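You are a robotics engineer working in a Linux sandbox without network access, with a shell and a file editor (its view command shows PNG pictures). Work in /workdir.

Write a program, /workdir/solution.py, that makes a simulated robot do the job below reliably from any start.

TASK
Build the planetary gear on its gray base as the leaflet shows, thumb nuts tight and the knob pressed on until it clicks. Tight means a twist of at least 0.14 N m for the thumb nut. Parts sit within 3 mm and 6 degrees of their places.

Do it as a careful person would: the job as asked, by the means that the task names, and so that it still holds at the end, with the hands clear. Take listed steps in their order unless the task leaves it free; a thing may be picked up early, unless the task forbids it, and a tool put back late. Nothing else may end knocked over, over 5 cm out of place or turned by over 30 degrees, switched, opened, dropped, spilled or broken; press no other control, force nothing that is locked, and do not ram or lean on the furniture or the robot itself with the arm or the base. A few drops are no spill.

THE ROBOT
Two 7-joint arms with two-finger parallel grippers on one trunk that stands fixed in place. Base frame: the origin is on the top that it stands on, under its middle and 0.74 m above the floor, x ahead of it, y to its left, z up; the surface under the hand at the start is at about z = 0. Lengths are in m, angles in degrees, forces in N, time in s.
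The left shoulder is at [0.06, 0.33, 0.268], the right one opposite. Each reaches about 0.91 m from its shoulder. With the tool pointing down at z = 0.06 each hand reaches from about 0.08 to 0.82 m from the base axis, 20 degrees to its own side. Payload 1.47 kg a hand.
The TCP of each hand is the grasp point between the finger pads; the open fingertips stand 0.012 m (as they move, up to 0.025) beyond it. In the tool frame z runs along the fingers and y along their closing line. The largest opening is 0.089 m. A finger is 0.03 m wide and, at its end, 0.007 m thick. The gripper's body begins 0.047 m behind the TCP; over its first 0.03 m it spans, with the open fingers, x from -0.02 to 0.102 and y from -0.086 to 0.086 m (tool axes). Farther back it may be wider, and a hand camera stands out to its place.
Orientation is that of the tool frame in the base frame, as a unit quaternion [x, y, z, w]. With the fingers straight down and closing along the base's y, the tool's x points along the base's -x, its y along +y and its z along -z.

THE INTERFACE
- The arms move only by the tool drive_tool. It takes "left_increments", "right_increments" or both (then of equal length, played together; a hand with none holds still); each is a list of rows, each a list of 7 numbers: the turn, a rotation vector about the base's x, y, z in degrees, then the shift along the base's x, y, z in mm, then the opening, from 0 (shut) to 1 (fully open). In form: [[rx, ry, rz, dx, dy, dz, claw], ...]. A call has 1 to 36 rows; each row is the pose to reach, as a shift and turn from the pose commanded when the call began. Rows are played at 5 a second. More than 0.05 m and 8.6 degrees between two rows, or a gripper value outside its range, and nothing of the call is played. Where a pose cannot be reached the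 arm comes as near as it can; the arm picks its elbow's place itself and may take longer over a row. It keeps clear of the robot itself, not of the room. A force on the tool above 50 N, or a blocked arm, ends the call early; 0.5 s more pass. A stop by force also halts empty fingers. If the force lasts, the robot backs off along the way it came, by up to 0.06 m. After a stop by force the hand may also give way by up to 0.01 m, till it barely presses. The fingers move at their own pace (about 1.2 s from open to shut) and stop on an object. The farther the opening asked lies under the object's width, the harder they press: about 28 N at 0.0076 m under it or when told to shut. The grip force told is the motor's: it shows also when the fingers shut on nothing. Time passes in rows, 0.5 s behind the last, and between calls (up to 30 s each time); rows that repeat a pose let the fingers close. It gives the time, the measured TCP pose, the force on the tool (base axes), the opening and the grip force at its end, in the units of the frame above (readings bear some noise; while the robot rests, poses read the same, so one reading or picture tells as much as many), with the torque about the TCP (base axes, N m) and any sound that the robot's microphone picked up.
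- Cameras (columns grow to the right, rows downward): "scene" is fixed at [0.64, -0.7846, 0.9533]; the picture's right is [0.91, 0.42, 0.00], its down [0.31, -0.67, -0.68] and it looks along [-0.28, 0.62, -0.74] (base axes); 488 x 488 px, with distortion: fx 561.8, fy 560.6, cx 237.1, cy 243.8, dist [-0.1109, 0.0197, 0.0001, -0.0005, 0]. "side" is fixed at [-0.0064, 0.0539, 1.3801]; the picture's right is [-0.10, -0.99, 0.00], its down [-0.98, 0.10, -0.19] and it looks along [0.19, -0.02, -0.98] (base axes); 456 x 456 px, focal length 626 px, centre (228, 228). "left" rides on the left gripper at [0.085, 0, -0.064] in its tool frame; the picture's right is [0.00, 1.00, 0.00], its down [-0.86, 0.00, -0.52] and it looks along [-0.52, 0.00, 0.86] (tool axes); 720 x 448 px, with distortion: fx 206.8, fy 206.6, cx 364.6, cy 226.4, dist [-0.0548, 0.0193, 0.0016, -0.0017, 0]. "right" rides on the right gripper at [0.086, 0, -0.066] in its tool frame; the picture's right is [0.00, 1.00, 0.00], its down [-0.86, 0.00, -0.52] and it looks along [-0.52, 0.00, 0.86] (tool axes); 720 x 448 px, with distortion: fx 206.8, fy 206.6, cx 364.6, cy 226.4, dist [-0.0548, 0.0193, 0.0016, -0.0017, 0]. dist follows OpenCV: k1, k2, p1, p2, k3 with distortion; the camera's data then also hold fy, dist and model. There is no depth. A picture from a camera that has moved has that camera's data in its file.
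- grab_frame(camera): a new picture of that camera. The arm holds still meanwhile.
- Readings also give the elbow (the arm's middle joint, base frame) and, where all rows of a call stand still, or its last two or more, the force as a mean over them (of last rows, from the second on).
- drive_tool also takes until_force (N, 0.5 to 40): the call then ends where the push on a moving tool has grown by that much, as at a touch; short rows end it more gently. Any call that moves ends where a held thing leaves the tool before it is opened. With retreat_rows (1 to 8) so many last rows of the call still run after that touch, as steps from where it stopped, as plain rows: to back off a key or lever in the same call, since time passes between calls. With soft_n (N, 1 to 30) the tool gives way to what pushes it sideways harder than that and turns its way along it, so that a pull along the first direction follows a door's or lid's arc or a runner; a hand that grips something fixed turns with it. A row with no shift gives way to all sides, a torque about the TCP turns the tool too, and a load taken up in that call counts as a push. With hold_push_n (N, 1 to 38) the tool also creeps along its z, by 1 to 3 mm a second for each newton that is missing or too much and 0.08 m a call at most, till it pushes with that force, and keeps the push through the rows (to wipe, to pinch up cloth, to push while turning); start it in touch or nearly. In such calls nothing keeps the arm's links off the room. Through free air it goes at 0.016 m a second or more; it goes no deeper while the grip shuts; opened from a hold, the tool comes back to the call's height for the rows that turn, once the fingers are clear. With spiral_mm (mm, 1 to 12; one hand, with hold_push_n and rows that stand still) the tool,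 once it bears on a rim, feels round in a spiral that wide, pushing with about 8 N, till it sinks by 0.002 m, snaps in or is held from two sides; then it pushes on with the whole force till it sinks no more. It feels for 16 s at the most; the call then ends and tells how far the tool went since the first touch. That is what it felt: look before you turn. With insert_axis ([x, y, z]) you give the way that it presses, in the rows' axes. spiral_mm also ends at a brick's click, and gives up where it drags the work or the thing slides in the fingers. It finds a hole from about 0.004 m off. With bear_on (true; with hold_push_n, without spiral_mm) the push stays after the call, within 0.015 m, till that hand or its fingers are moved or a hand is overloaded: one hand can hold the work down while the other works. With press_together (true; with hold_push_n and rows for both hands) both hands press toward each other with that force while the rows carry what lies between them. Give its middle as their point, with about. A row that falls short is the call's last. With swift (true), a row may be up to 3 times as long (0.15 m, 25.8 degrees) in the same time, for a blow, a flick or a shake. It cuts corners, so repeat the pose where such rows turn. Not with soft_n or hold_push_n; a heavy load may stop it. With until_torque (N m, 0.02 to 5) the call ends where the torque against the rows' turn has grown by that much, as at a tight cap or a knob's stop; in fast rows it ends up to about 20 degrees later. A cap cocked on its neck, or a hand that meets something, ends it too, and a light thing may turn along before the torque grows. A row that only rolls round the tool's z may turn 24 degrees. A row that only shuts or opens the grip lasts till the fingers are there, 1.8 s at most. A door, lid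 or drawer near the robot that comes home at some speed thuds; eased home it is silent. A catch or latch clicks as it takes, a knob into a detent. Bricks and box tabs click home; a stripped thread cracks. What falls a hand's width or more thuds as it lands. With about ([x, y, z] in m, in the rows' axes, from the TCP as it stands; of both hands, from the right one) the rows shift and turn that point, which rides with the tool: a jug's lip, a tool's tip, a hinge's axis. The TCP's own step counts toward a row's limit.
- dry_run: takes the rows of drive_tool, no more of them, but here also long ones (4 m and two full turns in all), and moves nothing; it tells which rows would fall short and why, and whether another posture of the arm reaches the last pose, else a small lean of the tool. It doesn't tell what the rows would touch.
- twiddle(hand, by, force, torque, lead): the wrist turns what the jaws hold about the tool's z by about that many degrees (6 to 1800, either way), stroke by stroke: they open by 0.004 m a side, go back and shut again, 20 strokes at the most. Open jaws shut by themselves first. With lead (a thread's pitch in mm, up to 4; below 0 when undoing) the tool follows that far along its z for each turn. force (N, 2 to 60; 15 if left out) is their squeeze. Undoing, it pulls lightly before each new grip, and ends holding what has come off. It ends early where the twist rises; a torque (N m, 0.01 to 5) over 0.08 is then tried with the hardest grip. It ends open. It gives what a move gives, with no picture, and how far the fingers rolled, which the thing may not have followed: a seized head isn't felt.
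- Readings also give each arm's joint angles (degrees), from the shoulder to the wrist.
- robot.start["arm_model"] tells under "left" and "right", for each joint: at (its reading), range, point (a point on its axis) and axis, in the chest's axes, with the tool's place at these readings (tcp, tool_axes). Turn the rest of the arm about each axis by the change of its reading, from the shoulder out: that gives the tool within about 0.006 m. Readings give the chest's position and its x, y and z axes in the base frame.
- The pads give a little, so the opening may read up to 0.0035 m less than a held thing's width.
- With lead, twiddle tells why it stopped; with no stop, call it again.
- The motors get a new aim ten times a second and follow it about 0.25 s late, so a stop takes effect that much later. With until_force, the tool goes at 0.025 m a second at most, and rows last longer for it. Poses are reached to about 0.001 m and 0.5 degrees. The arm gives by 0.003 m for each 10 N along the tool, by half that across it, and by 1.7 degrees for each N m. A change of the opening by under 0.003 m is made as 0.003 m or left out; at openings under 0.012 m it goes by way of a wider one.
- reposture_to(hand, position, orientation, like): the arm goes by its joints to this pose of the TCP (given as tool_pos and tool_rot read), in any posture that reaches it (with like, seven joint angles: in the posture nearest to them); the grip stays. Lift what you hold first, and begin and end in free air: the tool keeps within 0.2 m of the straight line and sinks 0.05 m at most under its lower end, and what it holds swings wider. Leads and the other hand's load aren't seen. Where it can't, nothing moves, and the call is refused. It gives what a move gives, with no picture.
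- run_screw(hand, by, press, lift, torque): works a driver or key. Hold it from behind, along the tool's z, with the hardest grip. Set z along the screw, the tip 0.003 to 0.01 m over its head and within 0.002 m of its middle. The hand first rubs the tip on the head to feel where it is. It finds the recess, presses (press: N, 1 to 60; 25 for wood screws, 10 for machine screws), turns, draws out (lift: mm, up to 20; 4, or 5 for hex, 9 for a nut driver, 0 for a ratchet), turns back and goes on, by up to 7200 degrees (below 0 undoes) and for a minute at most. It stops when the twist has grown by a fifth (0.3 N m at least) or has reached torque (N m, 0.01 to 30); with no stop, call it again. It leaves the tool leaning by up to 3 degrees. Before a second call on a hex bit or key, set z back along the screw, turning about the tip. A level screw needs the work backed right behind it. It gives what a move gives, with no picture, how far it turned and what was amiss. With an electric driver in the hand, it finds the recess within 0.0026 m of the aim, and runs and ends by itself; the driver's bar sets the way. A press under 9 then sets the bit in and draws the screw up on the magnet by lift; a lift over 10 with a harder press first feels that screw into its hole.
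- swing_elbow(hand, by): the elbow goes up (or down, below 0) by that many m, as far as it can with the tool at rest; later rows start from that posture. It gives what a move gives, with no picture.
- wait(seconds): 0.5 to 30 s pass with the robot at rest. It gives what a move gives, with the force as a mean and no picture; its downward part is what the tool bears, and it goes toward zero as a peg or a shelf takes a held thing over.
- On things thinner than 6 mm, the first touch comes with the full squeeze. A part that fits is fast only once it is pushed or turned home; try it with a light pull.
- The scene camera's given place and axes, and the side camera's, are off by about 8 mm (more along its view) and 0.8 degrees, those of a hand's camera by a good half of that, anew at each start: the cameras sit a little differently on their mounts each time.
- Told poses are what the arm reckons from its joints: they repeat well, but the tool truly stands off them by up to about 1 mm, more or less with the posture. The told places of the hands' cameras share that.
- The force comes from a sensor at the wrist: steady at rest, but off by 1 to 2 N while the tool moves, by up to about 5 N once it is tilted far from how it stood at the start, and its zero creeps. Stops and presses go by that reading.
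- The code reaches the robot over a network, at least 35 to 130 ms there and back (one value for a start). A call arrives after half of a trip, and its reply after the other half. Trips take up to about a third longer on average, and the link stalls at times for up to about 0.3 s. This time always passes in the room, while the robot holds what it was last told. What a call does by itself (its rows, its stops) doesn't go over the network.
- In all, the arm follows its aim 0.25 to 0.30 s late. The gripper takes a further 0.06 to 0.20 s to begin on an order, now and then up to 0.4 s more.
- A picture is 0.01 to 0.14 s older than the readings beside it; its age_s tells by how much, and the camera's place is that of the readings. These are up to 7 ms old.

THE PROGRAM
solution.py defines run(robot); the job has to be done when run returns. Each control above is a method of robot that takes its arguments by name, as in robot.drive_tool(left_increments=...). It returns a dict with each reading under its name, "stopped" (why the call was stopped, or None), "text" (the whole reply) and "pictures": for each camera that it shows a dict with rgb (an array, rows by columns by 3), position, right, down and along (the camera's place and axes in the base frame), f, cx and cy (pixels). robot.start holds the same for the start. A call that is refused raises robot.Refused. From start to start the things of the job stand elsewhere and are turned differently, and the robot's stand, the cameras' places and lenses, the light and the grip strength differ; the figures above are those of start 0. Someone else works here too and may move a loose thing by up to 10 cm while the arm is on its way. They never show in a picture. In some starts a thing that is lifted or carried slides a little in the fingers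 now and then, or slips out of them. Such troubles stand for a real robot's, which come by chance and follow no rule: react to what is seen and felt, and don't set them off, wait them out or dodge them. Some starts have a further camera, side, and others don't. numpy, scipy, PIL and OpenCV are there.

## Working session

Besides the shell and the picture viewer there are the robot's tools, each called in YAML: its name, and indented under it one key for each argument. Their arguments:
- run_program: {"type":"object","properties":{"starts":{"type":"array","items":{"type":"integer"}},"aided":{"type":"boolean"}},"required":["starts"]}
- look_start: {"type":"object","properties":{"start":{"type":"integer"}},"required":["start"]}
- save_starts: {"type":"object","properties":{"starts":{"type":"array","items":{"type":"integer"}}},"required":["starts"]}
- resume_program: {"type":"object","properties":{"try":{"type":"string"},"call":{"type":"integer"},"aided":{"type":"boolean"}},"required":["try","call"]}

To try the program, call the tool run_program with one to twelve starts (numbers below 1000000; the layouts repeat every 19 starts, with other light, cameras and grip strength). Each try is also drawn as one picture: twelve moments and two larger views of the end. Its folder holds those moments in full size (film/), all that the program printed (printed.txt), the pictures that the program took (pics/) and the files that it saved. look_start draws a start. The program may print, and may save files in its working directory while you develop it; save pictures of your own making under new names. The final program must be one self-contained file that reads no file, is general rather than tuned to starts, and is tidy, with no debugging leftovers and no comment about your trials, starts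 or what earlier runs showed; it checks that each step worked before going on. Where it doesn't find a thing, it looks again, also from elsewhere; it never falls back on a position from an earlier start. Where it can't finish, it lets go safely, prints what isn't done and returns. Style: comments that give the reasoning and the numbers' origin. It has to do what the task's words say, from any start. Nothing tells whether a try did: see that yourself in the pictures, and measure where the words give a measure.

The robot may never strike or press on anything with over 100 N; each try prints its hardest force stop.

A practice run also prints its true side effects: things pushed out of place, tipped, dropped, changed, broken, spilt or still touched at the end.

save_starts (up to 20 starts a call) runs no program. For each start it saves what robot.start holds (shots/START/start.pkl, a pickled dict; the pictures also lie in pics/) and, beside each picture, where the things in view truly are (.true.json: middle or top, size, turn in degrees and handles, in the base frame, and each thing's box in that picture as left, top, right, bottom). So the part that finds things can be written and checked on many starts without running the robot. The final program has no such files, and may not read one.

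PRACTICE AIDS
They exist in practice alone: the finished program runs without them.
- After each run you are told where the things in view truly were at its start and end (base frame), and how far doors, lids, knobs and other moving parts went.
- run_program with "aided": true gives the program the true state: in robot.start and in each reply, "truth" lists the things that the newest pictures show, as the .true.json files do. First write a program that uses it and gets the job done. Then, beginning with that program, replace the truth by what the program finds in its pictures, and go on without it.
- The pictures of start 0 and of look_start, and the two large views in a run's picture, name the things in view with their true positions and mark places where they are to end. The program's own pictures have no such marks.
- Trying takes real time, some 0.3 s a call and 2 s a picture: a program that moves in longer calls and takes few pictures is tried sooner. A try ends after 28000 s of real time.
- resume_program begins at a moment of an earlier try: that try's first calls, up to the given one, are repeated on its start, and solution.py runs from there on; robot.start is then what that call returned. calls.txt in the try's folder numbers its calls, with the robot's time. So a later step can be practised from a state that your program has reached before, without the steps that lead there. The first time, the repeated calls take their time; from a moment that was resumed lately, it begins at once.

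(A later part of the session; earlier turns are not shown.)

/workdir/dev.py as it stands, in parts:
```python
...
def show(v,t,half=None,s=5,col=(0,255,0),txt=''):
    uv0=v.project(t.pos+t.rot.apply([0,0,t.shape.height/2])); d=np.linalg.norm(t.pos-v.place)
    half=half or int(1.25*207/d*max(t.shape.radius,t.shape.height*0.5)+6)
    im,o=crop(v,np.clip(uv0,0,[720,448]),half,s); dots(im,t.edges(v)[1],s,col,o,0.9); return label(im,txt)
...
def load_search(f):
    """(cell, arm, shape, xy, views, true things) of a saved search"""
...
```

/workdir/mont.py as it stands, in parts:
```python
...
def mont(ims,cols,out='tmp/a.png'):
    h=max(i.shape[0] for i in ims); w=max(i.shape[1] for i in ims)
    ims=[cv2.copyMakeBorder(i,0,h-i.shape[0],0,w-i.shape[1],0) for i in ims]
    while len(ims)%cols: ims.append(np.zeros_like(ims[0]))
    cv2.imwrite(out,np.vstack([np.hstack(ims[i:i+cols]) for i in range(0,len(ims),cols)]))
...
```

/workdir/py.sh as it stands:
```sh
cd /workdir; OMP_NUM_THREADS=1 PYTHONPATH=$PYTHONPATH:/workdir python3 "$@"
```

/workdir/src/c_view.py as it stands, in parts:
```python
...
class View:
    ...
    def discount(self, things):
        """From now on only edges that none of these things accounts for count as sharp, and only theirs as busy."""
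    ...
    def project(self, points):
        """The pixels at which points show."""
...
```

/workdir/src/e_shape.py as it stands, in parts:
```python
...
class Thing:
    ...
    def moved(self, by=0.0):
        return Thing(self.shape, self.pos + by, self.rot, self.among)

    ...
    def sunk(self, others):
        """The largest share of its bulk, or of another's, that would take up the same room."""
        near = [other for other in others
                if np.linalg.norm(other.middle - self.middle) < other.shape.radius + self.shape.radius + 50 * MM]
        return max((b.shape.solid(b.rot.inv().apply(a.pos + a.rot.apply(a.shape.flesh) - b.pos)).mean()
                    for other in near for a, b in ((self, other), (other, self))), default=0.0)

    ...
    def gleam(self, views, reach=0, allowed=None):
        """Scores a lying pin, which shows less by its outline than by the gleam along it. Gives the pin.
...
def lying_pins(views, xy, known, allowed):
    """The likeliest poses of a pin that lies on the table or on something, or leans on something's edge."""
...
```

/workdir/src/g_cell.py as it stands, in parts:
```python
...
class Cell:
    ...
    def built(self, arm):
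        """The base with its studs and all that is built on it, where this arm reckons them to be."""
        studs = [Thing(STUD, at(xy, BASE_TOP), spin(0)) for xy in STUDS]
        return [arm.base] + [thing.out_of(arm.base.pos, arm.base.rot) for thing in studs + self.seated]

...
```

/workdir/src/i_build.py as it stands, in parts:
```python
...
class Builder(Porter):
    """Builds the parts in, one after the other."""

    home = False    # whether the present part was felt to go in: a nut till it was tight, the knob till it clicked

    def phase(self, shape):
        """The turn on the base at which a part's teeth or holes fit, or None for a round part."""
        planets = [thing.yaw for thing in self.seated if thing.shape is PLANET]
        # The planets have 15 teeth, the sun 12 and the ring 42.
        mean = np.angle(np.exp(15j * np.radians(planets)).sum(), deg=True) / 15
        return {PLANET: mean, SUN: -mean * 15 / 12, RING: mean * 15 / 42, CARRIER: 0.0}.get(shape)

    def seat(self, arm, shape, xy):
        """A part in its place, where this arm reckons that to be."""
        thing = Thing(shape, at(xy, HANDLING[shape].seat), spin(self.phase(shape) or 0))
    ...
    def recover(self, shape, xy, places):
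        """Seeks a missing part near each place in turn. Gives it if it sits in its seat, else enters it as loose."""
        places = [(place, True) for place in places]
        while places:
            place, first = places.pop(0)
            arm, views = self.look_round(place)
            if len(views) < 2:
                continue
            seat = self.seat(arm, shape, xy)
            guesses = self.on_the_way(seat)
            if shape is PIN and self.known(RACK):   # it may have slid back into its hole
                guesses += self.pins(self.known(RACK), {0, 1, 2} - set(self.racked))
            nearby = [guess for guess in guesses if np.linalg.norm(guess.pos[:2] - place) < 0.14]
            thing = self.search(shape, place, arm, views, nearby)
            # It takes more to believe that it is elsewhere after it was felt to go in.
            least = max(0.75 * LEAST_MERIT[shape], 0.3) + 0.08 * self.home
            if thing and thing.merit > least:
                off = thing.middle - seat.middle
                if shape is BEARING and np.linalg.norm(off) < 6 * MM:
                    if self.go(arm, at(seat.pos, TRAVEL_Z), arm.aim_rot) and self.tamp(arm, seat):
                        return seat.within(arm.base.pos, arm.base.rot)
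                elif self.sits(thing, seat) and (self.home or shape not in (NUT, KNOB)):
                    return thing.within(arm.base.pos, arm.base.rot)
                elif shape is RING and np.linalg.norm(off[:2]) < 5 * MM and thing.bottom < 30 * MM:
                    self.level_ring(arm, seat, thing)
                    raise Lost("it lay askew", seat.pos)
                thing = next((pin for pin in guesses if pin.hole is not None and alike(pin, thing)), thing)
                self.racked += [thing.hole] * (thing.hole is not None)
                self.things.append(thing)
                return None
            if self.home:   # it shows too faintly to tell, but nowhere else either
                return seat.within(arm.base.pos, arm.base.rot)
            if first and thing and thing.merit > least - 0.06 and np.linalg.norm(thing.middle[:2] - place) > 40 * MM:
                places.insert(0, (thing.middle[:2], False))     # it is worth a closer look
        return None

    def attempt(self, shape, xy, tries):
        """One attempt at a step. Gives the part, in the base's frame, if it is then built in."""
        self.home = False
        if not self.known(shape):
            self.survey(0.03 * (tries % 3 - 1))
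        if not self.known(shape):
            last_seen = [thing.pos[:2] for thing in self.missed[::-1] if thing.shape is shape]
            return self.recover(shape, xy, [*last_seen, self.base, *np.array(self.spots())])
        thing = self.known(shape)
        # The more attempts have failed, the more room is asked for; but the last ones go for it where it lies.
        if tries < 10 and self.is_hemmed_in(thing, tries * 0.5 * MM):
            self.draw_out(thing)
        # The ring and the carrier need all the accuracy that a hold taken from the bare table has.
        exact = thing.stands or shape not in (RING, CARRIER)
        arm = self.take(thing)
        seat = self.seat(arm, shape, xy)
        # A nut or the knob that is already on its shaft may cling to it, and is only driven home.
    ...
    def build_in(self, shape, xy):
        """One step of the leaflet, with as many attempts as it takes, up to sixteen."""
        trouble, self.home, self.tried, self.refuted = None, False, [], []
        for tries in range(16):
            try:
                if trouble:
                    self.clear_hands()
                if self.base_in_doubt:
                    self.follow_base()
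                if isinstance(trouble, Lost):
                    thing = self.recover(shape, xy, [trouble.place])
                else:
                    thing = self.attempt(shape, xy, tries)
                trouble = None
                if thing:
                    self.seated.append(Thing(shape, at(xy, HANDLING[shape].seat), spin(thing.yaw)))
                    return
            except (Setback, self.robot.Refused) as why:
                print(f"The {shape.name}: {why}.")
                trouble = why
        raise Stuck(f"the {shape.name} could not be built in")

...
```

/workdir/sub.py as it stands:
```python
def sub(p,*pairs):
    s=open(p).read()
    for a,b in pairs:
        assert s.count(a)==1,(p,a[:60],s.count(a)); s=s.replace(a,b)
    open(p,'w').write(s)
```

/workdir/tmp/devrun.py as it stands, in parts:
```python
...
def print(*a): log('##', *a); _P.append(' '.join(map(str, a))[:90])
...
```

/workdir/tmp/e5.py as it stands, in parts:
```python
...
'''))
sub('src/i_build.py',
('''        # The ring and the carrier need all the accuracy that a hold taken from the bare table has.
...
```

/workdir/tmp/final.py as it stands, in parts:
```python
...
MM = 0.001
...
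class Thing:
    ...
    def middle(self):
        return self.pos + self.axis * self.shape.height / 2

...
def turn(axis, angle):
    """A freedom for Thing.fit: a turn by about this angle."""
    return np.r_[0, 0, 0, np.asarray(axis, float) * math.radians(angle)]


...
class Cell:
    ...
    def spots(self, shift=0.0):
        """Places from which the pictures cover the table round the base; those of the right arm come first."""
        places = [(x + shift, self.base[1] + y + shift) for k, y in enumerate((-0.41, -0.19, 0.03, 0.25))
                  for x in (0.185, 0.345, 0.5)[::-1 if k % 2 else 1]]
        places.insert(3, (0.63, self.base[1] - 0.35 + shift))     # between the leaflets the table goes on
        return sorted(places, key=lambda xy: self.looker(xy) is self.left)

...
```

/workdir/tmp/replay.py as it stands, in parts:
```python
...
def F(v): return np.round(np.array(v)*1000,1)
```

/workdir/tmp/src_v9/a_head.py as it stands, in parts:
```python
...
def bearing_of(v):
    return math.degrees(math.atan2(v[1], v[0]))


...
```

```bash
cd /workdir; python3 - <<'E'
from sub import sub
sub('src/i_build.py',
('''        """Seeks a missing part near each place in turn. Gives it if it sits in its seat, else enters it as loose."""
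        places = [(place, True) for place in places]
        while places:
            place, first = places.pop(0)
''','''        """Seeks a missing part near each place in turn. Gives it if it sits in its seat, else enters it as loose.

        Only a plain sighting cuts the round short; doubtful ones get a closer look after it, the best first.
        """
        places, doubtful = list(places), []
        while places or doubtful:
            first = bool(places)
            place = places.pop(0) if first else doubtful.pop().middle[:2]
'''),
('''            if thing and thing.merit > least:
''','''            if thing and thing.merit > least + 0.12 * bool(first and (places or doubtful)):
'''),
('''            if first and thing and thing.merit > least - 0.06 and np.linalg.norm(thing.middle[:2] - place) > 40 * MM:
                places.insert(0, (thing.middle[:2], False))     # it is worth a closer look
''','''            if first and thing and thing.merit > least - 0.06:
                doubtful = sorted([thing, *doubtful], key=lambda thing: thing.merit)
'''),
('''            return self.recover(shape, xy, [*last_seen, self.base, *np.array(self.spots())])
''','''            spots = sorted([self.base, *np.array(self.spots())], key=lambda spot: np.linalg.norm(spot - self.lost_at))
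            return self.recover(shape, xy, last_seen + spots)
'''),
('''        trouble, self.home, self.tried, self.refuted = None, False, [], []
''','''        trouble, self.home, self.tried, self.refuted, self.lost_at = None, False, [], [], self.base
'''),
('''                    thing = self.recover(shape, xy, [trouble.place])
''','''                    self.lost_at = trouble.place
                    thing = self.recover(shape, xy, [self.lost_at])
'''),
('''till it clicked

    def phase''','''till it clicked
    lost_at = None  # where the present part was last missed

    def phase'''))
E
cat src/*.py > tmp/final.py; sh py.sh tmp/lint.py; sh mk.sh tmp/devrun.py tmp/pindrop.py
```

```text
few blanks at 510 ass Tier:
few blanks at 847 def shift(direction, size):
undefined []
unused ['_']
unused attrs set()
2004 lines
```

run_program:
  starts: [101,102,104,106,107,108]
  aided: true

```text
start 101: the program ran to its end; ended at 542 s after 282 calls; force stops 0; side effects: none; picture: runs/056_start101/film.png
truly, at the start (base frame, m): ball bearing middle [0.166, -0.012, 0.006], turned -12.0 degrees; planet pin middle [0.388, -0.1, 0.029], turned -89.0 degrees; flanged bushing middle [0.184, -0.194, 0.01], turned -141.0 degrees; planet gear middle [0.355, -0.366, 0.01], turned -10.0 degrees; tall spacer middle [0.459, -0.06, 0.013], turned 114.0 degrees; planet pin middle [0.389, -0.14, 0.029], turned -89.0 degrees; flanged bushing middle [0.516, -0.098, 0.01], turned -174.0 degrees; planet gear middle [0.163, -0.084, 0.01], turned -8.0 degrees; tall spacer middle [0.325, -0.116, 0.013], turned 112.0 degrees; planet pin middle [0.39, -0.18, 0.029], turned -89.0 degrees; flanged bushing middle [0.211, 0.119, 0.01], turned -154.0 degrees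; planet gear middle [0.417, -0.368, 0.01], turned 6.0 degrees; tall spacer middle [0.473, -0.162, 0.013], turned -134.0 degrees; sun gear middle [0.161, -0.285, 0.032], turned -23.0 degrees; ring gear middle [0.236, 0.268, 0.009], turned 102.0 degrees; carrier plate middle [0.408, 0.311, 0.009], turned -141.0 degrees
truly, at the end (base frame, m): ball bearing middle [0.315, 0.03, 0.017], turned 4.0 degrees; planet pin middle [0.298, 0.001, 0.029], turned -61.0 degrees; flanged bushing middle [0.184, -0.194, 0.01], turned -141.0 degrees; planet gear middle [0.355, -0.366, 0.01], turned -10.0 degrees; tall spacer middle [0.459, -0.06, 0.013], turned 114.0 degrees; planet pin middle [0.298, 0.059, 0.029], turned -64.0 degrees; flanged bushing middle [0.516, -0.098, 0.01], turned -174.0 degrees; planet gear middle [0.163, -0.084, 0.01], turned -8.0 degrees; tall spacer middle [0.325, -0.117, 0.013], turned 112.0 degrees; planet pin middle [0.349, 0.03, 0.029], turned -3.0 degrees; flanged bushing middle [0.211, 0.119, 0.01], turned -154.0 degrees; planet gear middle [0.417, -0.368, 0.01], turned 6.0 degrees; tall spacer middle [0.473, -0.162, 0.013], turned -134.0 degrees; sun gear middle [0.161, -0.285, 0.032], turned -23.0 degrees; ring gear middle [0.236, 0.268, 0.009], turned 102.0 degrees; carrier plate middle [0.408, 0.311, 0.009], turned -141.0 degrees
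The pin: it slipped out of the fingers.
The pin: it slipped out of the fingers.
The pin: it had to be drawn out of a tight spot.
The pin: it had to be drawn out of a tight spot.
The pin: it slipped out of the fingers.
The planetary gear is built.

start 102: the program ran to its end; ended at 267 s after 154 calls; force stops 0; side effects: none; picture: runs/056_start102/film.png
truly, at the start (base frame, m): ball bearing middle [0.58, -0.167, 0.006], turned -31.0 degrees; planet pin middle [0.452, 0.034, 0.029], turned -110.0 degrees; flanged bushing middle [0.14, 0.182, 0.01], turned -12.0 degrees; planet gear middle [0.159, 0.096, 0.01], turned 145.0 degrees; tall spacer middle [0.139, -0.016, 0.013], turned -69.0 degrees; planet pin middle [0.438, -0.004, 0.029], turned -110.0 degrees; flanged bushing middle [0.484, 0.314, 0.01], turned -107.0 degrees; planet gear middle [0.25, -0.05, 0.01], turned 120.0 degrees; tall spacer middle [0.413, -0.233, 0.013], turned 175.0 degrees; planet pin middle [0.424, -0.041, 0.029], turned -110.0 degrees; flanged bushing middle [0.509, 0.114, 0.01], turned -43.0 degrees; planet gear middle [0.247, 0.038, 0.01], turned -48.0 degrees; tall spacer middle [0.431, -0.183, 0.013], turned -176.0 degrees; sun gear middle [0.287, -0.167, 0.032], turned -80.0 degrees; ring gear middle [0.238, 0.384, 0.009], turned -13.0 degrees; carrier plate middle [0.484, 0.415, 0.009], turned 31.0 degrees
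truly, at the end (base frame, m): ball bearing middle [0.315, 0.18, 0.017], turned 15.0 degrees; planet pin middle [0.452, 0.034, 0.029], turned -110.0 degrees; flanged bushing middle [0.14, 0.182, 0.01], turned -12.0 degrees; planet gear middle [0.159, 0.096, 0.01], turned 145.0 degrees; tall spacer middle [0.139, -0.016, 0.013], turned -69.0 degrees; planet pin middle [0.438, -0.004, 0.029], turned -110.0 degrees; flanged bushing middle [0.484, 0.314, 0.01], turned -107.0 degrees; planet gear middle [0.25, -0.05, 0.01], turned 120.0 degrees; tall spacer middle [0.413, -0.233, 0.013], turned 175.0 degrees; planet pin middle [0.35, 0.461, 0.004], turned 150.0 degrees; flanged bushing middle [0.509, 0.114, 0.01], turned -43.0 degrees; planet gear middle [0.247, 0.038, 0.01], turned -48.0 degrees; tall spacer middle [0.431, -0.183, 0.013], turned -176.0 degrees; sun gear middle [0.287, -0.167, 0.032], turned -80.0 degrees; ring gear middle [0.238, 0.384, 0.009], turned -13.0 degrees; carrier plate middle [0.484, 0.415, 0.009], turned 31.0 degrees
The pin: it slipped out of the fingers.
The pin: the base seems to have moved.
Stopped: need at least one array to concatenate. Not done: pin, pin, pin

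start 104: the program ran to its end; ended at 504 s after 296 calls; force stops 0; side effects: none; picture: runs/056_start104/film.png
truly, at the start (base frame, m): ball bearing middle [0.3, 0.102, 0.006], turned -54.0 degrees; planet pin middle [0.432, 0.245, 0.029], turned -90.0 degrees; flanged bushing middle [0.499, 0.439, 0.01], turned -105.0 degrees; planet gear middle [0.179, 0.376, 0.01], turned 38.0 degrees; tall spacer middle [0.461, 0.362, 0.013], turned 92.0 degrees; planet pin middle [0.432, 0.205, 0.029], turned -90.0 degrees; flanged bushing middle [0.212, 0.066, 0.01], turned -104.0 degrees; planet gear middle [0.192, 0.227, 0.01], turned -92.0 degrees; tall spacer middle [0.495, 0.476, 0.013], turned -13.0 degrees; planet pin middle [0.433, 0.165, 0.029], turned -90.0 degrees; flanged bushing middle [0.516, 0.11, 0.01], turned -77.0 degrees; planet gear middle [0.209, 0.008, 0.01], turned -18.0 degrees; tall spacer middle [0.364, 0.182, 0.013], turned -90.0 degrees; sun gear middle [0.325, 0.049, 0.032], turned -13.0 degrees; ring gear middle [0.111, 0.53, 0.009], turned -52.0 degrees; carrier plate middle [0.489, 0.628, 0.009], turned -130.0 degrees
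truly, at the end (base frame, m): ball bearing middle [0.315, 0.38, 0.017], turned -15.0 degrees; planet pin middle [0.298, 0.351, 0.029], turned -54.0 degrees; flanged bushing middle [0.499, 0.439, 0.01], turned -105.0 degrees; planet gear middle [0.171, 0.377, 0.01], turned 36.0 degrees; tall spacer middle [0.461, 0.362, 0.013], turned 92.0 degrees; planet pin middle [0.298, 0.409, 0.029], turned 19.0 degrees; flanged bushing middle [0.212, 0.066, 0.01], turned -104.0 degrees; planet gear middle [0.192, 0.227, 0.01], turned -92.0 degrees; tall spacer middle [0.495, 0.476, 0.013], turned -13.0 degrees; planet pin middle [0.349, 0.38, 0.029], turned 75.0 degrees; flanged bushing middle [0.516, 0.11, 0.01], turned -77.0 degrees; planet gear middle [0.209, 0.008, 0.01], turned -18.0 degrees; tall spacer middle [0.364, 0.182, 0.013], turned -90.0 degrees; sun gear middle [0.325, 0.049, 0.032], turned -13.0 degrees; ring gear middle [0.111, 0.53, 0.009], turned -52.0 degrees; carrier plate middle [0.489, 0.628, 0.009], turned -130.0 degrees
The pin: it slipped out of the fingers.
The pin: it slipped out of the fingers.
The pin: it slipped out of the fingers.
The pin: the base seems to have moved.
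The planetary gear is built.

start 106: the program ran to its end; ended at 455 s after 256 calls; force stops 0; side effects: none; picture: runs/056_start106/film.png
truly, at the start (base frame, m): ball bearing middle [0.521, -0.15, 0.006], turned 134.0 degrees; planet pin middle [0.393, 0.02, 0.029], turned -86.0 degrees; flanged bushing middle [0.53, -0.004, 0.01], turned 89.0 degrees; planet gear middle [0.305, -0.081, 0.01], turned 88.0 degrees; tall spacer middle [0.324, 0.032, 0.013], turned -160.0 degrees; planet pin middle [0.396, -0.02, 0.029], turned -86.0 degrees; flanged bushing middle [0.542, 0.152, 0.01], turned 11.0 degrees; planet gear middle [0.468, -0.054, 0.01], turned -71.0 degrees; tall spacer middle [0.306, -0.168, 0.013], turned 69.0 degrees; planet pin middle [0.399, -0.06, 0.029], turned -86.0 degrees; flanged bushing middle [0.111, -0.087, 0.01], turned 7.0 degrees; planet gear middle [0.178, 0.125, 0.01], turned 149.0 degrees; tall spacer middle [0.174, -0.155, 0.013], turned 127.0 degrees; sun gear middle [0.218, -0.037, 0.032], turned -172.0 degrees; ring gear middle [0.184, 0.464, 0.009], turned -96.0 degrees; carrier plate middle [0.378, 0.466, 0.009], turned -104.0 degrees
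truly, at the end (base frame, m): ball bearing middle [0.315, 0.18, 0.017], turned 118.0 degrees; planet pin middle [0.298, 0.151, 0.029], turned -20.0 degrees; flanged bushing middle [0.53, -0.004, 0.01], turned 89.0 degrees; planet gear middle [0.305, -0.081, 0.01], turned 88.0 degrees; tall spacer middle [0.324, 0.032, 0.013], turned -160.0 degrees; planet pin middle [0.298, 0.209, 0.029], turned -122.0 degrees; flanged bushing middle [0.542, 0.152, 0.01], turned 11.0 degrees; planet gear middle [0.468, -0.054, 0.01], turned -71.0 degrees; tall spacer middle [0.306, -0.168, 0.013], turned 69.0 degrees; planet pin middle [0.349, 0.18, 0.029], turned -28.0 degrees; flanged bushing middle [0.111, -0.087, 0.01], turned 7.0 degrees; planet gear middle [0.178, 0.125, 0.01], turned 149.0 degrees; tall spacer middle [0.174, -0.155, 0.013], turned 127.0 degrees; sun gear middle [0.218, -0.037, 0.032], turned -172.0 degrees; ring gear middle [0.184, 0.464, 0.009], turned -96.0 degrees; carrier plate middle [0.378, 0.466, 0.009], turned -104.0 degrees
The pin: it slipped out of the fingers.
The pin: it slipped out of the fingers.
The pin: it slipped out of the fingers.
The pin: it had to be drawn out of a tight spot.
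The planetary gear is built.

start 107: the program ran to its end; ended at 671 s after 350 calls; force stops 0; side effects: none; picture: runs/056_start107/film.png
truly, at the start (base frame, m): ball bearing middle [0.216, -0.044, 0.006], turned -77.0 degrees; planet pin middle [0.379, 0.032, 0.029], turned -94.0 degrees; flanged bushing middle [0.46, 0.208, 0.01], turned 2.0 degrees; planet gear middle [0.475, -0.082, 0.01], turned 57.0 degrees; tall spacer middle [0.244, -0.218, 0.013], turned -75.0 degrees; planet pin middle [0.376, -0.008, 0.029], turned -94.0 degrees; flanged bushing middle [0.443, 0.078, 0.01], turned 26.0 degrees; planet gear middle [0.155, 0.188, 0.01], turned -137.0 degrees; tall spacer middle [0.443, 0.25, 0.013], turned -165.0 degrees; planet pin middle [0.373, -0.048, 0.029], turned -94.0 degrees; flanged bushing middle [0.201, 0.033, 0.01], turned 56.0 degrees; planet gear middle [0.41, -0.225, 0.01], turned 129.0 degrees; tall spacer middle [0.268, 0.051, 0.013], turned -17.0 degrees; sun gear middle [0.3, -0.123, 0.032], turned 111.0 degrees; ring gear middle [0.305, 0.447, 0.009], turned 178.0 degrees; carrier plate middle [0.469, 0.427, 0.009], turned 84.0 degrees
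truly, at the end (base frame, m): ball bearing middle [0.315, 0.18, 0.017], turned -14.0 degrees; planet pin middle [0.298, 0.151, 0.029], turned -160.0 degrees; flanged bushing middle [0.46, 0.208, 0.01], turned 2.0 degrees; planet gear middle [0.475, -0.082, 0.01], turned 57.0 degrees; tall spacer middle [0.244, -0.218, 0.013], turned -75.0 degrees; planet pin middle [0.331, 0.16, 0.022], turned -62.0 degrees; flanged bushing middle [0.443, 0.078, 0.01], turned 26.0 degrees; planet gear middle [0.155, 0.188, 0.01], turned -137.0 degrees; tall spacer middle [0.443, 0.25, 0.013], turned -165.0 degrees; planet pin middle [0.298, 0.209, 0.029], turned 62.0 degrees; flanged bushing middle [0.201, 0.033, 0.01], turned 56.0 degrees; planet gear middle [0.41, -0.225, 0.01], turned 129.0 degrees; tall spacer middle [0.268, 0.051, 0.013], turned -17.0 degrees; sun gear middle [0.3, -0.123, 0.032], turned 111.0 degrees; ring gear middle [0.305, 0.447, 0.009], turned 178.0 degrees; carrier plate middle [0.469, 0.427, 0.009], turned 84.0 degrees
The pin: it slipped out of the fingers.
The pin: it slipped out of the fingers.
The pin: it slipped out of the fingers.
The pin: it doesn't seem to sit in its place.
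The planetary gear is built.

start 108: the program ran to its end; ended at 530 s after 321 calls; force stops 0; side effects: none; picture: runs/056_start108/film.png
truly, at the start (base frame, m): ball bearing middle [0.482, -0.214, 0.006], turned -72.0 degrees; planet pin middle [0.363, -0.017, 0.029], turned -90.0 degrees; flanged bushing middle [0.556, -0.147, 0.01], turned -138.0 degrees; planet gear middle [0.221, -0.197, 0.01], turned 145.0 degrees; tall spacer middle [0.208, -0.02, 0.013], turned -112.0 degrees; planet pin middle [0.363, -0.057, 0.029], turned -90.0 degrees; flanged bushing middle [0.126, 0.047, 0.01], turned 74.0 degrees; planet gear middle [0.417, -0.214, 0.01], turned -96.0 degrees; tall spacer middle [0.441, 0.139, 0.013], turned -162.0 degrees; planet pin middle [0.363, -0.097, 0.029], turned -90.0 degrees; flanged bushing middle [0.214, -0.066, 0.01], turned -134.0 degrees; planet gear middle [0.147, 0.22, 0.01], turned -145.0 degrees; tall spacer middle [0.316, -0.106, 0.013], turned 106.0 degrees; sun gear middle [0.471, 0.197, 0.032], turned 71.0 degrees; ring gear middle [0.271, 0.38, 0.009], turned 40.0 degrees; carrier plate middle [0.475, 0.373, 0.009], turned 86.0 degrees
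truly, at the end (base frame, m): ball bearing middle [0.315, 0.13, 0.017], turned -83.0 degrees; planet pin middle [0.298, 0.101, 0.029], turned 104.0 degrees; flanged bushing middle [0.556, -0.147, 0.01], turned -138.0 degrees; planet gear middle [0.221, -0.197, 0.01], turned 145.0 degrees; tall spacer middle [0.208, -0.02, 0.013], turned -112.0 degrees; planet pin middle [0.298, 0.159, 0.029], turned -46.0 degrees; flanged bushing middle [0.126, 0.047, 0.01], turned 74.0 degrees; planet gear middle [0.417, -0.214, 0.01], turned -96.0 degrees; tall spacer middle [0.441, 0.139, 0.013], turned -162.0 degrees; planet pin middle [0.349, 0.13, 0.029], turned -20.0 degrees; flanged bushing middle [0.214, -0.066, 0.01], turned -134.0 degrees; planet gear middle [0.147, 0.22, 0.01], turned -145.0 degrees; tall spacer middle [0.316, -0.106, 0.013], turned 106.0 degrees; sun gear middle [0.471, 0.197, 0.032], turned 71.0 degrees; ring gear middle [0.271, 0.38, 0.009], turned 40.0 degrees; carrier plate middle [0.475, 0.373, 0.009], turned 86.0 degrees
The pin: it slipped out of the fingers.
The pin: it slipped out of the fingers.
The pin: it slipped out of the fingers.
The planetary gear is built.
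```

```bash
cd /workdir; tail -48 runs/056_start107/log.txt | grep -v 'pic#' | cut -c1-150; cat > tmp/t65.py <<'E'
from replay import *
f=sorted(glob.glob('runs/056_start107/search*.pkl'))[-1]
c,arm,sh,xy,V,T=load_search(f); known=c.things+c.built(arm)
for v in V: v.discount(known)
L=sorted(lying_pins(V,xy,known,lambda p:np.ones(len(p))),key=lambda t:-t.merit)
for t in L[:4]: print(F(t.middle),round(t.tilt),round(bearing_of(t.axis)),round(t.merit,2),round(t.moved().gleam(V).merit,2),t.moved(Z*2.5*MM).sunk(known))
print([(F(t['centre']),t['tilt'],t['yaw']) for t in T])
ims=[cv2.resize(show(v,L[0],half=70,s=3),(320,320)) for v in V]
for v in V:
    uv=np.round(v.project(L[0].middle)).astype(int); h=v.heights[uv[1]-70:uv[1]+70,uv[0]-70:uv[0]+70]
    ims.append(cv2.resize(cv2.cvtColor(np.uint8(h*4000),cv2.COLOR_GRAY2BGR),(320,320)))
mont(ims,4)
E
sh py.sh tmp/t65.py
```

```text
#S pin pic 92 at [297 152] 4 views 5s [299.5 138.7 22.0] tilt 90 m0.75 TRUE [0.5 -1.7 -0.0] yaw 0 tilt 90
#F pin pin[307 117]75
 300 repo l 610 [307.1 113.7 140.0] y-71.9 F[-0.5 0.6 0.0] T[-0.06 -0.05 -0.03] g21.7   
 301 driv l 610 [306.9 114.0 140.0] y-72.1 F[-0.6 0.5 0.0] T[-0.05 -0.05 -0.05] g21.7   
   dry every row is in reach
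 302 driv l 614 [307.4 114.4 67.3] y-72.0 F[-0.2 -0.3 0.5] T[-0.05 -0.04 -0.03] g21.7 {'until_force': 5}  
 304 driv l 618 [307.3 114.4 46.4] y-72.0 F[-0.1 -0.1 0.2] T[-0.03 -0.02 -0.01] g21.7 {'until_force': 4}  
 305 driv l 619 [307.2 114.4 46.4] y-72.0 F[-0.4 -0.1 0.3] T[-0.04 -0.05 -0.04] g8.0   
 306 driv l 621 [308.1 114.5 65.9] y-72.0 F[0.1 -0.2 0.0] T[-0.01 0.00 0.01] g8.0 {'until_force': 9}  
 307 driv l 623 [307.5 114.2 159.6] y-71.9 F[-0.3 0.1 -0.2] T[-0.03 -0.03 -0.02] g8.0   
   REFUSED reposture_to it found no way there; nothing moved left [291.5 128.1 160.0]
 308 repo l 627 [212.3 -121.1 159.7] y119.9 F[-0.8 0.4 -0.3] T[-0.06 -0.11 -0.02] g8.0   
 309 driv l 629 [212.1 -121.3 78.9] y119.9 F[-0.1 0.4 0.2] T[-0.10 -0.03 0.01] g8.0   
 310 driv l 633 [212.3 -121.4 47.0] y119.9 F[-0.4 -0.1 1.0] T[-0.04 -0.06 -0.03] g8.0 {'until_force': 2} STOP the force on the tool changed by as much
 311 driv l 634 [212.3 -121.3 47.0] y119.9 F[-0.3 0.0 0.4] T[-0.04 -0.06 -0.02] g14.4   
 312 driv l 636 [212.6 -120.7 92.0] y119.9 F[-0.3 0.0 0.5] T[-0.04 -0.06 -0.02] g14.4   
#F pin pin[200 -100]0
 313 driv l 637 [212.4 -120.6 140.0] y120.0 F[-0.3 0.0 -0.1] T[0.00 -0.03 -0.02] g14.4   
 314 repo l 639 [200.6 -100.4 140.4] y104.8 F[-0.7 0.3 0.1] T[-0.06 -0.11 0.00] g14.4   
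 315 driv l 640 [200.6 -100.4 140.3] y104.8 F[-0.7 0.2 0.2] T[-0.05 -0.10 0.00] g21.7   
   dry every row is in reach
 317 driv l 644 [199.9 -100.1 86.1] y104.8 F[-0.5 0.2 0.6] T[-0.03 -0.08 0.00] g21.7 {'until_force': 5}  
 319 driv l 646 [199.4 -98.7 41.7] y105.1 F[-0.4 0.1 0.7] T[-0.03 -0.08 0.00] g21.7 {'until_force': 4}  
 320 driv l 648 [199.1 -99.9 41.8] y105.1 F[-0.7 0.0 0.7] T[-0.04 -0.12 0.00] g8.0   
 321 driv l 650 [199.1 -99.1 61.8] y105.1 F[-0.2 0.1 0.2] T[-0.02 -0.04 0.00] g8.0 {'until_force': 9}  
 322 driv l 652 [199.2 -99.0 160.3] y105.1 F[-0.5 -0.2 -0.1] T[0.02 -0.10 0.00] g8.0   
 323 repo l 653 [298.4 151.6 160.2] y150.5 F[-0.4 -0.1 0.7] T[-0.01 -0.07 0.00] g8.0   
 324 driv l 655 [298.1 150.7 89.5] y149.8 F[-0.3 0.4 -0.1] T[-0.07 -0.05 0.00] g8.0   
#H pin pic 96 took [0.0 0.0 0.0] TRUE [0.5 -0.2 0.3] yaw 0 tilt 0
#B True
 326 driv l 657 [298.5 151.4 62.6] y150.3 F[-0.3 0.1 0.2] T[-0.01 -0.05 0.00] g8.0 {'until_force': 4}  
 327 driv l 658 [298.6 150.7 58.5] y150.3 F[-0.5 0.0 1.0] T[-0.01 0.00 0.00] g8.0 {'until_force': 8} STOP the force on the tool changed by as much as 
#H pin pic 97 took [0.0 0.0 0.0] TRUE [1.0 -0.0 0.3] yaw 0 tilt 0
 329 driv l 661 [298.0 150.8 50.8] y150.5 F[-0.4 0.5 0.8] T[-0.05 -0.11 0.00] g8.0 {'hold_push_n': 8, 'spiral_mm': 2, 'insert_axis': [0, 0, -1]} STOP 
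 330 driv l 662 [298.0 150.7 51.0] y150.5 F[-0.6 0.2 1.2] T[-0.05 -0.11 0.00] g14.8   
 331 driv l 664 [298.2 151.0 95.4] y150.5 F[0.0 0.4 0.6] T[-0.07 -0.01 0.00] g14.8   
#C pin pic 98 [-0.1 -0.1 -0.1] m0.58 ok TRUE [0.3 -0.6 0.0] yaw 0 tilt 0
## The planetary gear is built.
 333 driv l 665 [298.3 150.8 95.4] y150.5 F[0.0 0.3 0.5] T[-0.06 -0.01 0.00] g21.7   
 334 driv l 666 [298.2 150.8 140.8] y150.5 F[-0.3 0.3 0.5] T[-0.05 -0.06 0.00] g21.7   
 335 repo l 670 [269.9 520.6 380.1] y17.5 F[-0.4 0.3 0.1] T[-0.06 -0.07 0.00] g21.7   
 336 repo r 671 [270.1 -518.9 379.7] y-16.8 F[0.2 -0.1 0.7] T[0.01 0.01 0.00] g14.4   
[299.5 138.7  22. ] 90 108 0.75 0.75 0.0
[298.6 138.5  22. ] 90 105 0.73 0.73 0.0
[299.2 139.7  25. ] 90 108 0.69 0.69 0.0
[299.3 139.7  25. ] 90 105 0.67 0.67 0.0
[(array([300., 137.,  22.]), 90, 16.0), (array([330., 160.,  22.]), 90, -61.0), (array([298., 209.,  29.]), 0, 62.0)]
```

View /workdir/tmp/a.png

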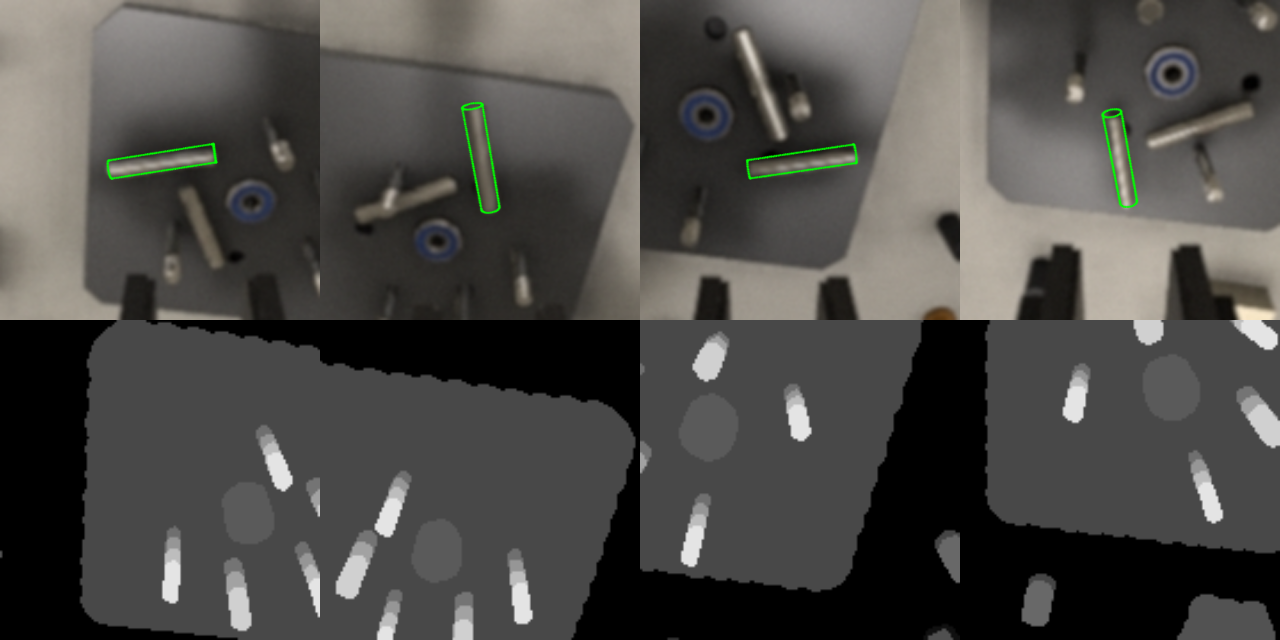

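```bash
cd /workdir; grep -nE '^#' runs/056_start107/log.txt | sed -n '6,60p' | cut -c1-150
```

```text
91:#H bear pic 34 took [0.0 0.0 0.0] TRUE [1.0 0.3 0.4] yaw 0 tilt 0
101:#C bear pic 35 [0.0 0.0 -0.4] m0.64 ok TRUE [0.7 -1.0 0.0] yaw 0 tilt 0
102:#F pin pin[372 -47]0 pin[375 -7]0 pin[378 33]0
116:#D pin rack [321.7 -58.8 124.9]
118:## The pin: it slipped out of the fingers.
127:#S pin pic 41 at [326 -36] 4 views 5s [308.2 -99.4 4.0] tilt 90 m0.78 TRUE [-0.2 -0.6 0.0] yaw 0 tilt 90
128:#F pin pin[328 -111]78 pin[375 -7]0 pin[378 33]0
152:#S pin pic 46 at [220 -89] 4 views 4s [219.1 -86.9 4.0] tilt 90 m0.75 TRUE [0.9 -1.1 0.0] yaw 0 tilt 90
153:#F pin pin[199 -98]75 pin[375 -7]0 pin[378 33]0
179:#S pin pic 51 at [200 -77] 4 views 5s [199.3 -76.4 4.0] tilt 90 m0.76 TRUE [0.7 -0.6 0.0] yaw 0 tilt 90
180:#F pin pin[199 -99]76 pin[375 -7]0 pin[378 33]0
193:#H pin pic 53 took [0.0 0.0 0.0] TRUE [0.0 -0.0 -0.5] yaw 0 tilt 0
194:#B True
198:#H pin pic 54 took [0.0 0.0 0.0] TRUE [-1.2 0.7 -0.4] yaw 0 tilt 5
201:#H pin pic 55 took [0.0 0.0 0.0] TRUE [-0.5 0.6 6.2] yaw 0 tilt 6
206:#H pin pic 56 took [0.0 0.0 0.0] TRUE [-0.7 0.9 6.3] yaw 0 tilt 8
211:#C pin pic 57 [0.0 0.0 3.4] m0.13 ok TRUE [16.0 -10.1 -7.0] yaw 0 tilt 90
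221:#B now [314.2 181.0 0.0] 0.10
222:#F pin pin[375 -7]0 pin[378 33]0
235:#D pin base [309.5 150.2 125.1]
237:## The pin: it slipped out of the fingers.
246:#S pin pic 67 at [294 132] 4 views 4s [361.5 171.8 22.0] tilt 90 m0.63 TRUE [2.5 -0.8 -0.0] yaw 0 tilt 90
247:#F pin pin[382 161]63 pin[378 33]0
261:#H pin pic 69 took [0.0 0.0 0.0] TRUE [-0.3 0.3 2.2] yaw 0 tilt 1
262:#B True
268:#C pin pic 70 [-0.1 -0.0 -0.7] m0.40 ok TRUE [0.2 -0.5 0.0] yaw 0 tilt 0
269:#F pin pin[378 33]0
284:#D pin rack [357.4 -54.1 124.4]
286:## The pin: it slipped out of the fingers.
295:#S pin pic 76 at [359 -30] 4 views 4s [372.6 -55.2 25.0] tilt 90 m0.45 TRUE [0.4 0.2 -1.0] yaw 0 tilt 90
296:#F pin pin[361 -75]45
309:#H pin pic 78 took [0.0 0.0 0.0] TRUE [-0.1 1.6 0.3] yaw 0 tilt 0
310:#B True
314:#H pin pic 79 took [0.0 0.0 0.0] TRUE [-0.4 2.1 0.1] yaw 0 tilt 3
317:#H pin pic 80 took [0.0 0.0 0.0] TRUE [-0.7 1.0 6.5] yaw 0 tilt 4
322:#H pin pic 81 took [-0.2 -0.0 6.6] TRUE [-0.6 1.8 6.6] yaw 0 tilt 8
325:#H pin pic 82 took [0.0 0.0 0.0] TRUE [-0.4 2.0 7.3] yaw 0 tilt 11
330:#H pin pic 83 took [0.0 0.0 0.0] TRUE [-0.0 1.8 7.6] yaw 0 tilt 14
335:#C pin pic 84 NOT TRUE [2.6 -14.7 -7.0] yaw 0 tilt 90
336:## The pin: it doesn't seem to sit in its place.
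348:#B now [314.6 180.9 0.0] 0.09
357:#S pin pic 92 at [297 152] 4 views 5s [299.5 138.7 22.0] tilt 90 m0.75 TRUE [0.5 -1.7 -0.0] yaw 0 tilt 90
358:#F pin pin[307 117]75
374:#F pin pin[200 -100]0
389:#H pin pic 96 took [0.0 0.0 0.0] TRUE [0.5 -0.2 0.3] yaw 0 tilt 0
390:#B True
394:#H pin pic 97 took [0.0 0.0 0.0] TRUE [1.0 -0.0 0.3] yaw 0 tilt 0
399:#C pin pic 98 [-0.1 -0.1 -0.1] m0.58 ok TRUE [0.3 -0.6 0.0] yaw 0 tilt 0
400:## The planetary gear is built.
```

```bash
cd /workdir; sed -n '181,212p;297,336p' runs/056_start107/log.txt | grep -v 'pic#' | sed -E "s/'hold_push_n.*'spiral_mm'/sp/; s/, 'insert_axis.*\]\}//; s/the force on the tool changed.*/F/" | cut -c1-190; grep -h '^#C pin' runs/*/log.txt | awk '{for(i=1;i<=NF;i++) if($i ~ /^m[0-9]/) print $i, $NF}' | sort | uniq -c | head -30
```

```text
 159 repo l 283 [199.2 -50.6 139.4] y89.8 F[-0.1 0.1 0.9] T[0.10 0.01 0.03] g14.8   
 160 driv l 284 [199.4 -50.9 140.1] y89.9 F[-0.3 0.3 1.0] T[0.09 -0.02 0.06] g21.7   
   dry every row is in reach
 161 driv l 289 [199.0 -50.7 49.3] y89.9 F[-0.2 -0.3 0.7] T[0.11 -0.01 0.05] g21.7 {'until_force': 5}  
 163 driv l 292 [199.6 -51.0 28.1] y90.2 F[0.1 -0.4 1.2] T[0.18 0.01 0.02] g21.7 {'until_force': 4}  
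 164 driv l 293 [199.6 -51.0 28.0] y90.2 F[0.1 -0.4 1.2] T[0.18 0.02 0.01] g8.0   
 165 driv l 295 [199.6 -50.1 47.9] y90.2 F[0.1 0.2 0.4] T[0.05 0.02 0.00] g8.0 {'until_force': 9}  
 166 driv l 297 [199.3 -50.7 159.9] y90.2 F[0.0 -0.2 0.3] T[0.07 0.01 0.02] g8.0   
 167 repo l 301 [369.1 169.3 160.4] y150.5 F[0.2 0.3 0.6] T[-0.07 -0.03 0.05] g8.0   
 168 driv l 303 [368.7 169.1 96.0] y150.5 F[0.4 -0.4 0.7] T[0.00 -0.01 0.01] g8.0   
#H pin pic 53 took [0.0 0.0 0.0] TRUE [0.0 -0.0 -0.5] yaw 0 tilt 0
#B True
 170 driv l 305 [368.4 169.4 69.5] y150.4 F[0.7 0.3 0.6] T[-0.07 0.03 0.07] g8.0 {'until_force': 4}  
 171 driv l 306 [369.0 168.1 66.8] y150.3 F[0.7 -0.1 1.6] T[-0.04 -0.03 0.04] g8.0 {'until_force': 8} STOP F
#H pin pic 54 took [0.0 0.0 0.0] TRUE [-1.2 0.7 -0.4] yaw 0 tilt 5
 173 driv l 324 [369.1 167.1 60.2] y150.0 F[2.9 0.6 9.2] T[0.08 0.13 -0.01] g8.0 {sp: 2  [('the left tool went since the first touch', [-0.0007, -0.0009, -0.0064])]
#H pin pic 55 took [0.0 0.0 0.0] TRUE [-0.5 0.6 6.2] yaw 0 tilt 6
 175 driv l 325 [367.4 167.8 60.7] y151.1 F[1.1 0.7 3.4] T[-0.02 0.00 0.03] g8.0   
 176 driv l 326 [368.1 167.6 60.7] y150.7 F[0.0 0.4 1.0] T[-0.07 0.00 0.06] g8.0   
 177 driv l 327 [369.5 167.2 60.1] y150.7 F[0.6 -0.3 1.9] T[0.00 0.02 0.02] g8.0 {'until_force': 8} STOP F
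#H pin pic 56 took [0.0 0.0 0.0] TRUE [-0.7 0.9 6.3] yaw 0 tilt 8
 179 driv l 344 [370.0 166.7 53.9] y152.4 F[0.7 0.2 6.3] T[0.04 0.09 0.00] g7.6 {sp: 3  [('the left tool went since the first touch', [0.0008, -0.0004, -0.006])]
 180 driv l 346 [370.0 166.8 54.0] y152.4 F[0.1 0.0 0.3] T[-0.01 0.00 0.02] g14.8   
 181 driv l 348 [368.7 167.4 96.8] y152.8 F[0.2 -0.1 0.1] T[0.00 0.02 0.02] g14.8   
#C pin pic 57 [0.0 0.0 3.4] m0.13 ok TRUE [16.0 -10.1 -7.0] yaw 0 tilt 90
 183 driv l 349 [368.6 167.3 137.7] y152.7 F[0.0 -0.1 0.1] T[0.00 0.00 0.01] g14.8   
 251 repo l 490 [385.6 -33.0 140.2] y60.0 F[-0.1 0.4 0.6] T[0.03 -0.04 0.04] g0.0   
 252 driv l 491 [385.6 -33.0 140.2] y60.1 F[-0.3 0.3 0.7] T[0.05 -0.07 0.05] g22.0   
   dry every row is in reach
 253 driv l 495 [385.1 -33.2 70.5] y60.1 F[-0.4 -0.1 0.4] T[0.05 -0.06 0.05] g22.0 {'until_force': 5}  
 255 driv l 498 [385.5 -32.9 48.6] y60.1 F[-0.6 -0.1 0.7] T[0.08 -0.09 0.08] g22.0 {'until_force': 4}  
 256 driv l 500 [385.5 -33.0 48.6] y60.1 F[-0.6 -0.1 0.7] T[0.07 -0.08 0.07] g8.0   
 257 driv l 502 [385.1 -32.8 68.7] y60.1 F[-0.4 0.5 0.4] T[0.02 -0.06 0.09] g8.0 {'until_force': 9}  
 258 driv l 503 [385.9 -32.5 159.5] y60.1 F[-0.5 0.2 0.6] T[0.07 -0.09 0.06] g8.0   
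 259 repo l 507 [303.8 128.7 159.9] y105.2 F[-0.1 0.3 0.2] T[-0.08 -0.02 0.01] g7.6   
 260 driv l 508 [303.3 128.6 96.4] y105.1 F[-0.1 0.3 0.4] T[-0.09 -0.02 0.02] g7.6   
#H pin pic 78 took [0.0 0.0 0.0] TRUE [-0.1 1.6 0.3] yaw 0 tilt 0
#B True
 262 driv l 510 [303.3 129.3 70.1] y105.0 F[-0.2 0.6 0.6] T[-0.15 -0.04 0.02] g7.6 {'until_force': 4}  
 263 driv l 512 [304.4 128.2 66.6] y105.2 F[0.0 -0.1 1.5] T[-0.08 0.01 0.03] g7.6 {'until_force': 8} STOP F
#H pin pic 79 took [0.0 0.0 0.0] TRUE [-0.4 2.1 0.1] yaw 0 tilt 3
 265 driv l 530 [305.6 130.0 59.8] y106.8 F[-1.6 -0.9 6.5] T[0.06 0.09 0.06] g8.0 {sp: 2  [('the left tool went since the first touch', [0.0015, 0.0012, -0.0065])]
#H pin pic 80 took [0.0 0.0 0.0] TRUE [-0.7 1.0 6.5] yaw 0 tilt 4
 267 driv l 530 [305.9 130.4 60.4] y105.8 F[-0.2 0.0 0.2] T[-0.04 -0.02 0.00] g8.0   
 268 driv l 531 [304.4 130.7 61.6] y105.3 F[0.1 0.5 0.3] T[-0.11 0.01 0.03] g8.0   
 269 driv l 533 [304.7 130.4 60.1] y105.0 F[-0.7 0.2 0.7] T[-0.06 -0.05 -0.02] g8.0 {'until_force': 8} STOP F
#H pin pic 81 took [-0.2 -0.0 6.6] TRUE [-0.6 1.8 6.6] yaw 0 tilt 8
 271 driv l 550 [306.0 129.6 52.8] y108.1 F[-1.6 -0.4 8.1] T[0.18 0.09 0.03] g8.0 {sp: 3  [('the left tool went since the first touch', [0.0007, 0.0003, -0.0067])]
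#H pin pic 82 took [0.0 0.0 0.0] TRUE [-0.4 2.0 7.3] yaw 0 tilt 11
 273 driv l 551 [304.8 129.9 52.8] y107.5 F[0.0 0.2 0.8] T[-0.02 -0.04 -0.01] g8.0   
 274 driv l 552 [305.1 130.0 55.1] y105.1 F[0.2 0.1 -0.1] T[-0.03 0.03 0.03] g8.0   
 275 driv l 554 [305.3 128.5 52.6] y105.2 F[-0.2 -0.3 0.8] T[-0.01 0.01 0.02] g7.6 {'until_force': 8} STOP F
#H pin pic 83 took [0.0 0.0 0.0] TRUE [-0.0 1.8 7.6] yaw 0 tilt 14
 277 driv l 571 [305.9 127.9 47.1] y106.7 F[0.3 1.2 5.7] T[-0.02 -0.02 -0.01] g7.6 {sp: 4  [('the left tool went since the first touch', [0.0005, -0.0008, -0.0053])]
 278 driv l 573 [305.8 127.7 47.4] y106.9 F[0.0 0.2 1.3] T[-0.05 -0.05 -0.01] g14.8   
 279 driv l 574 [305.6 128.4 89.9] y106.5 F[-0.3 -0.1 0.2] T[-0.01 -0.03 -0.02] g14.8   
#C pin pic 84 NOT TRUE [2.6 -14.7 -7.0] yaw 0 tilt 90
## The pin: it doesn't seem to sit in its place.
      1 m0.13 90
      1 m0.16 0
      2 m0.18 0
      2 m0.20 0
      1 m0.21 ok
      1 m0.22 0
      1 m0.22 ok
      2 m0.24 0
      1 m0.24 180
      1 m0.25 0
      2 m0.26 0
      1 m0.26 ok
      5 m0.27 0
      1 m0.27 ok
      7 m0.28 0
      2 m0.28 ok
      3 m0.29 0
      1 m0.29 ok
      2 m0.30 0
      1 m0.30 ok
      9 m0.31 0
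      1 m0.31 180
      1 m0.31 ok
      4 m0.32 0
      2 m0.32 ok
      2 m0.33 0
      1 m0.33 ok
      9 m0.34 0
      7 m0.35 0
      2 m0.35 ok
```

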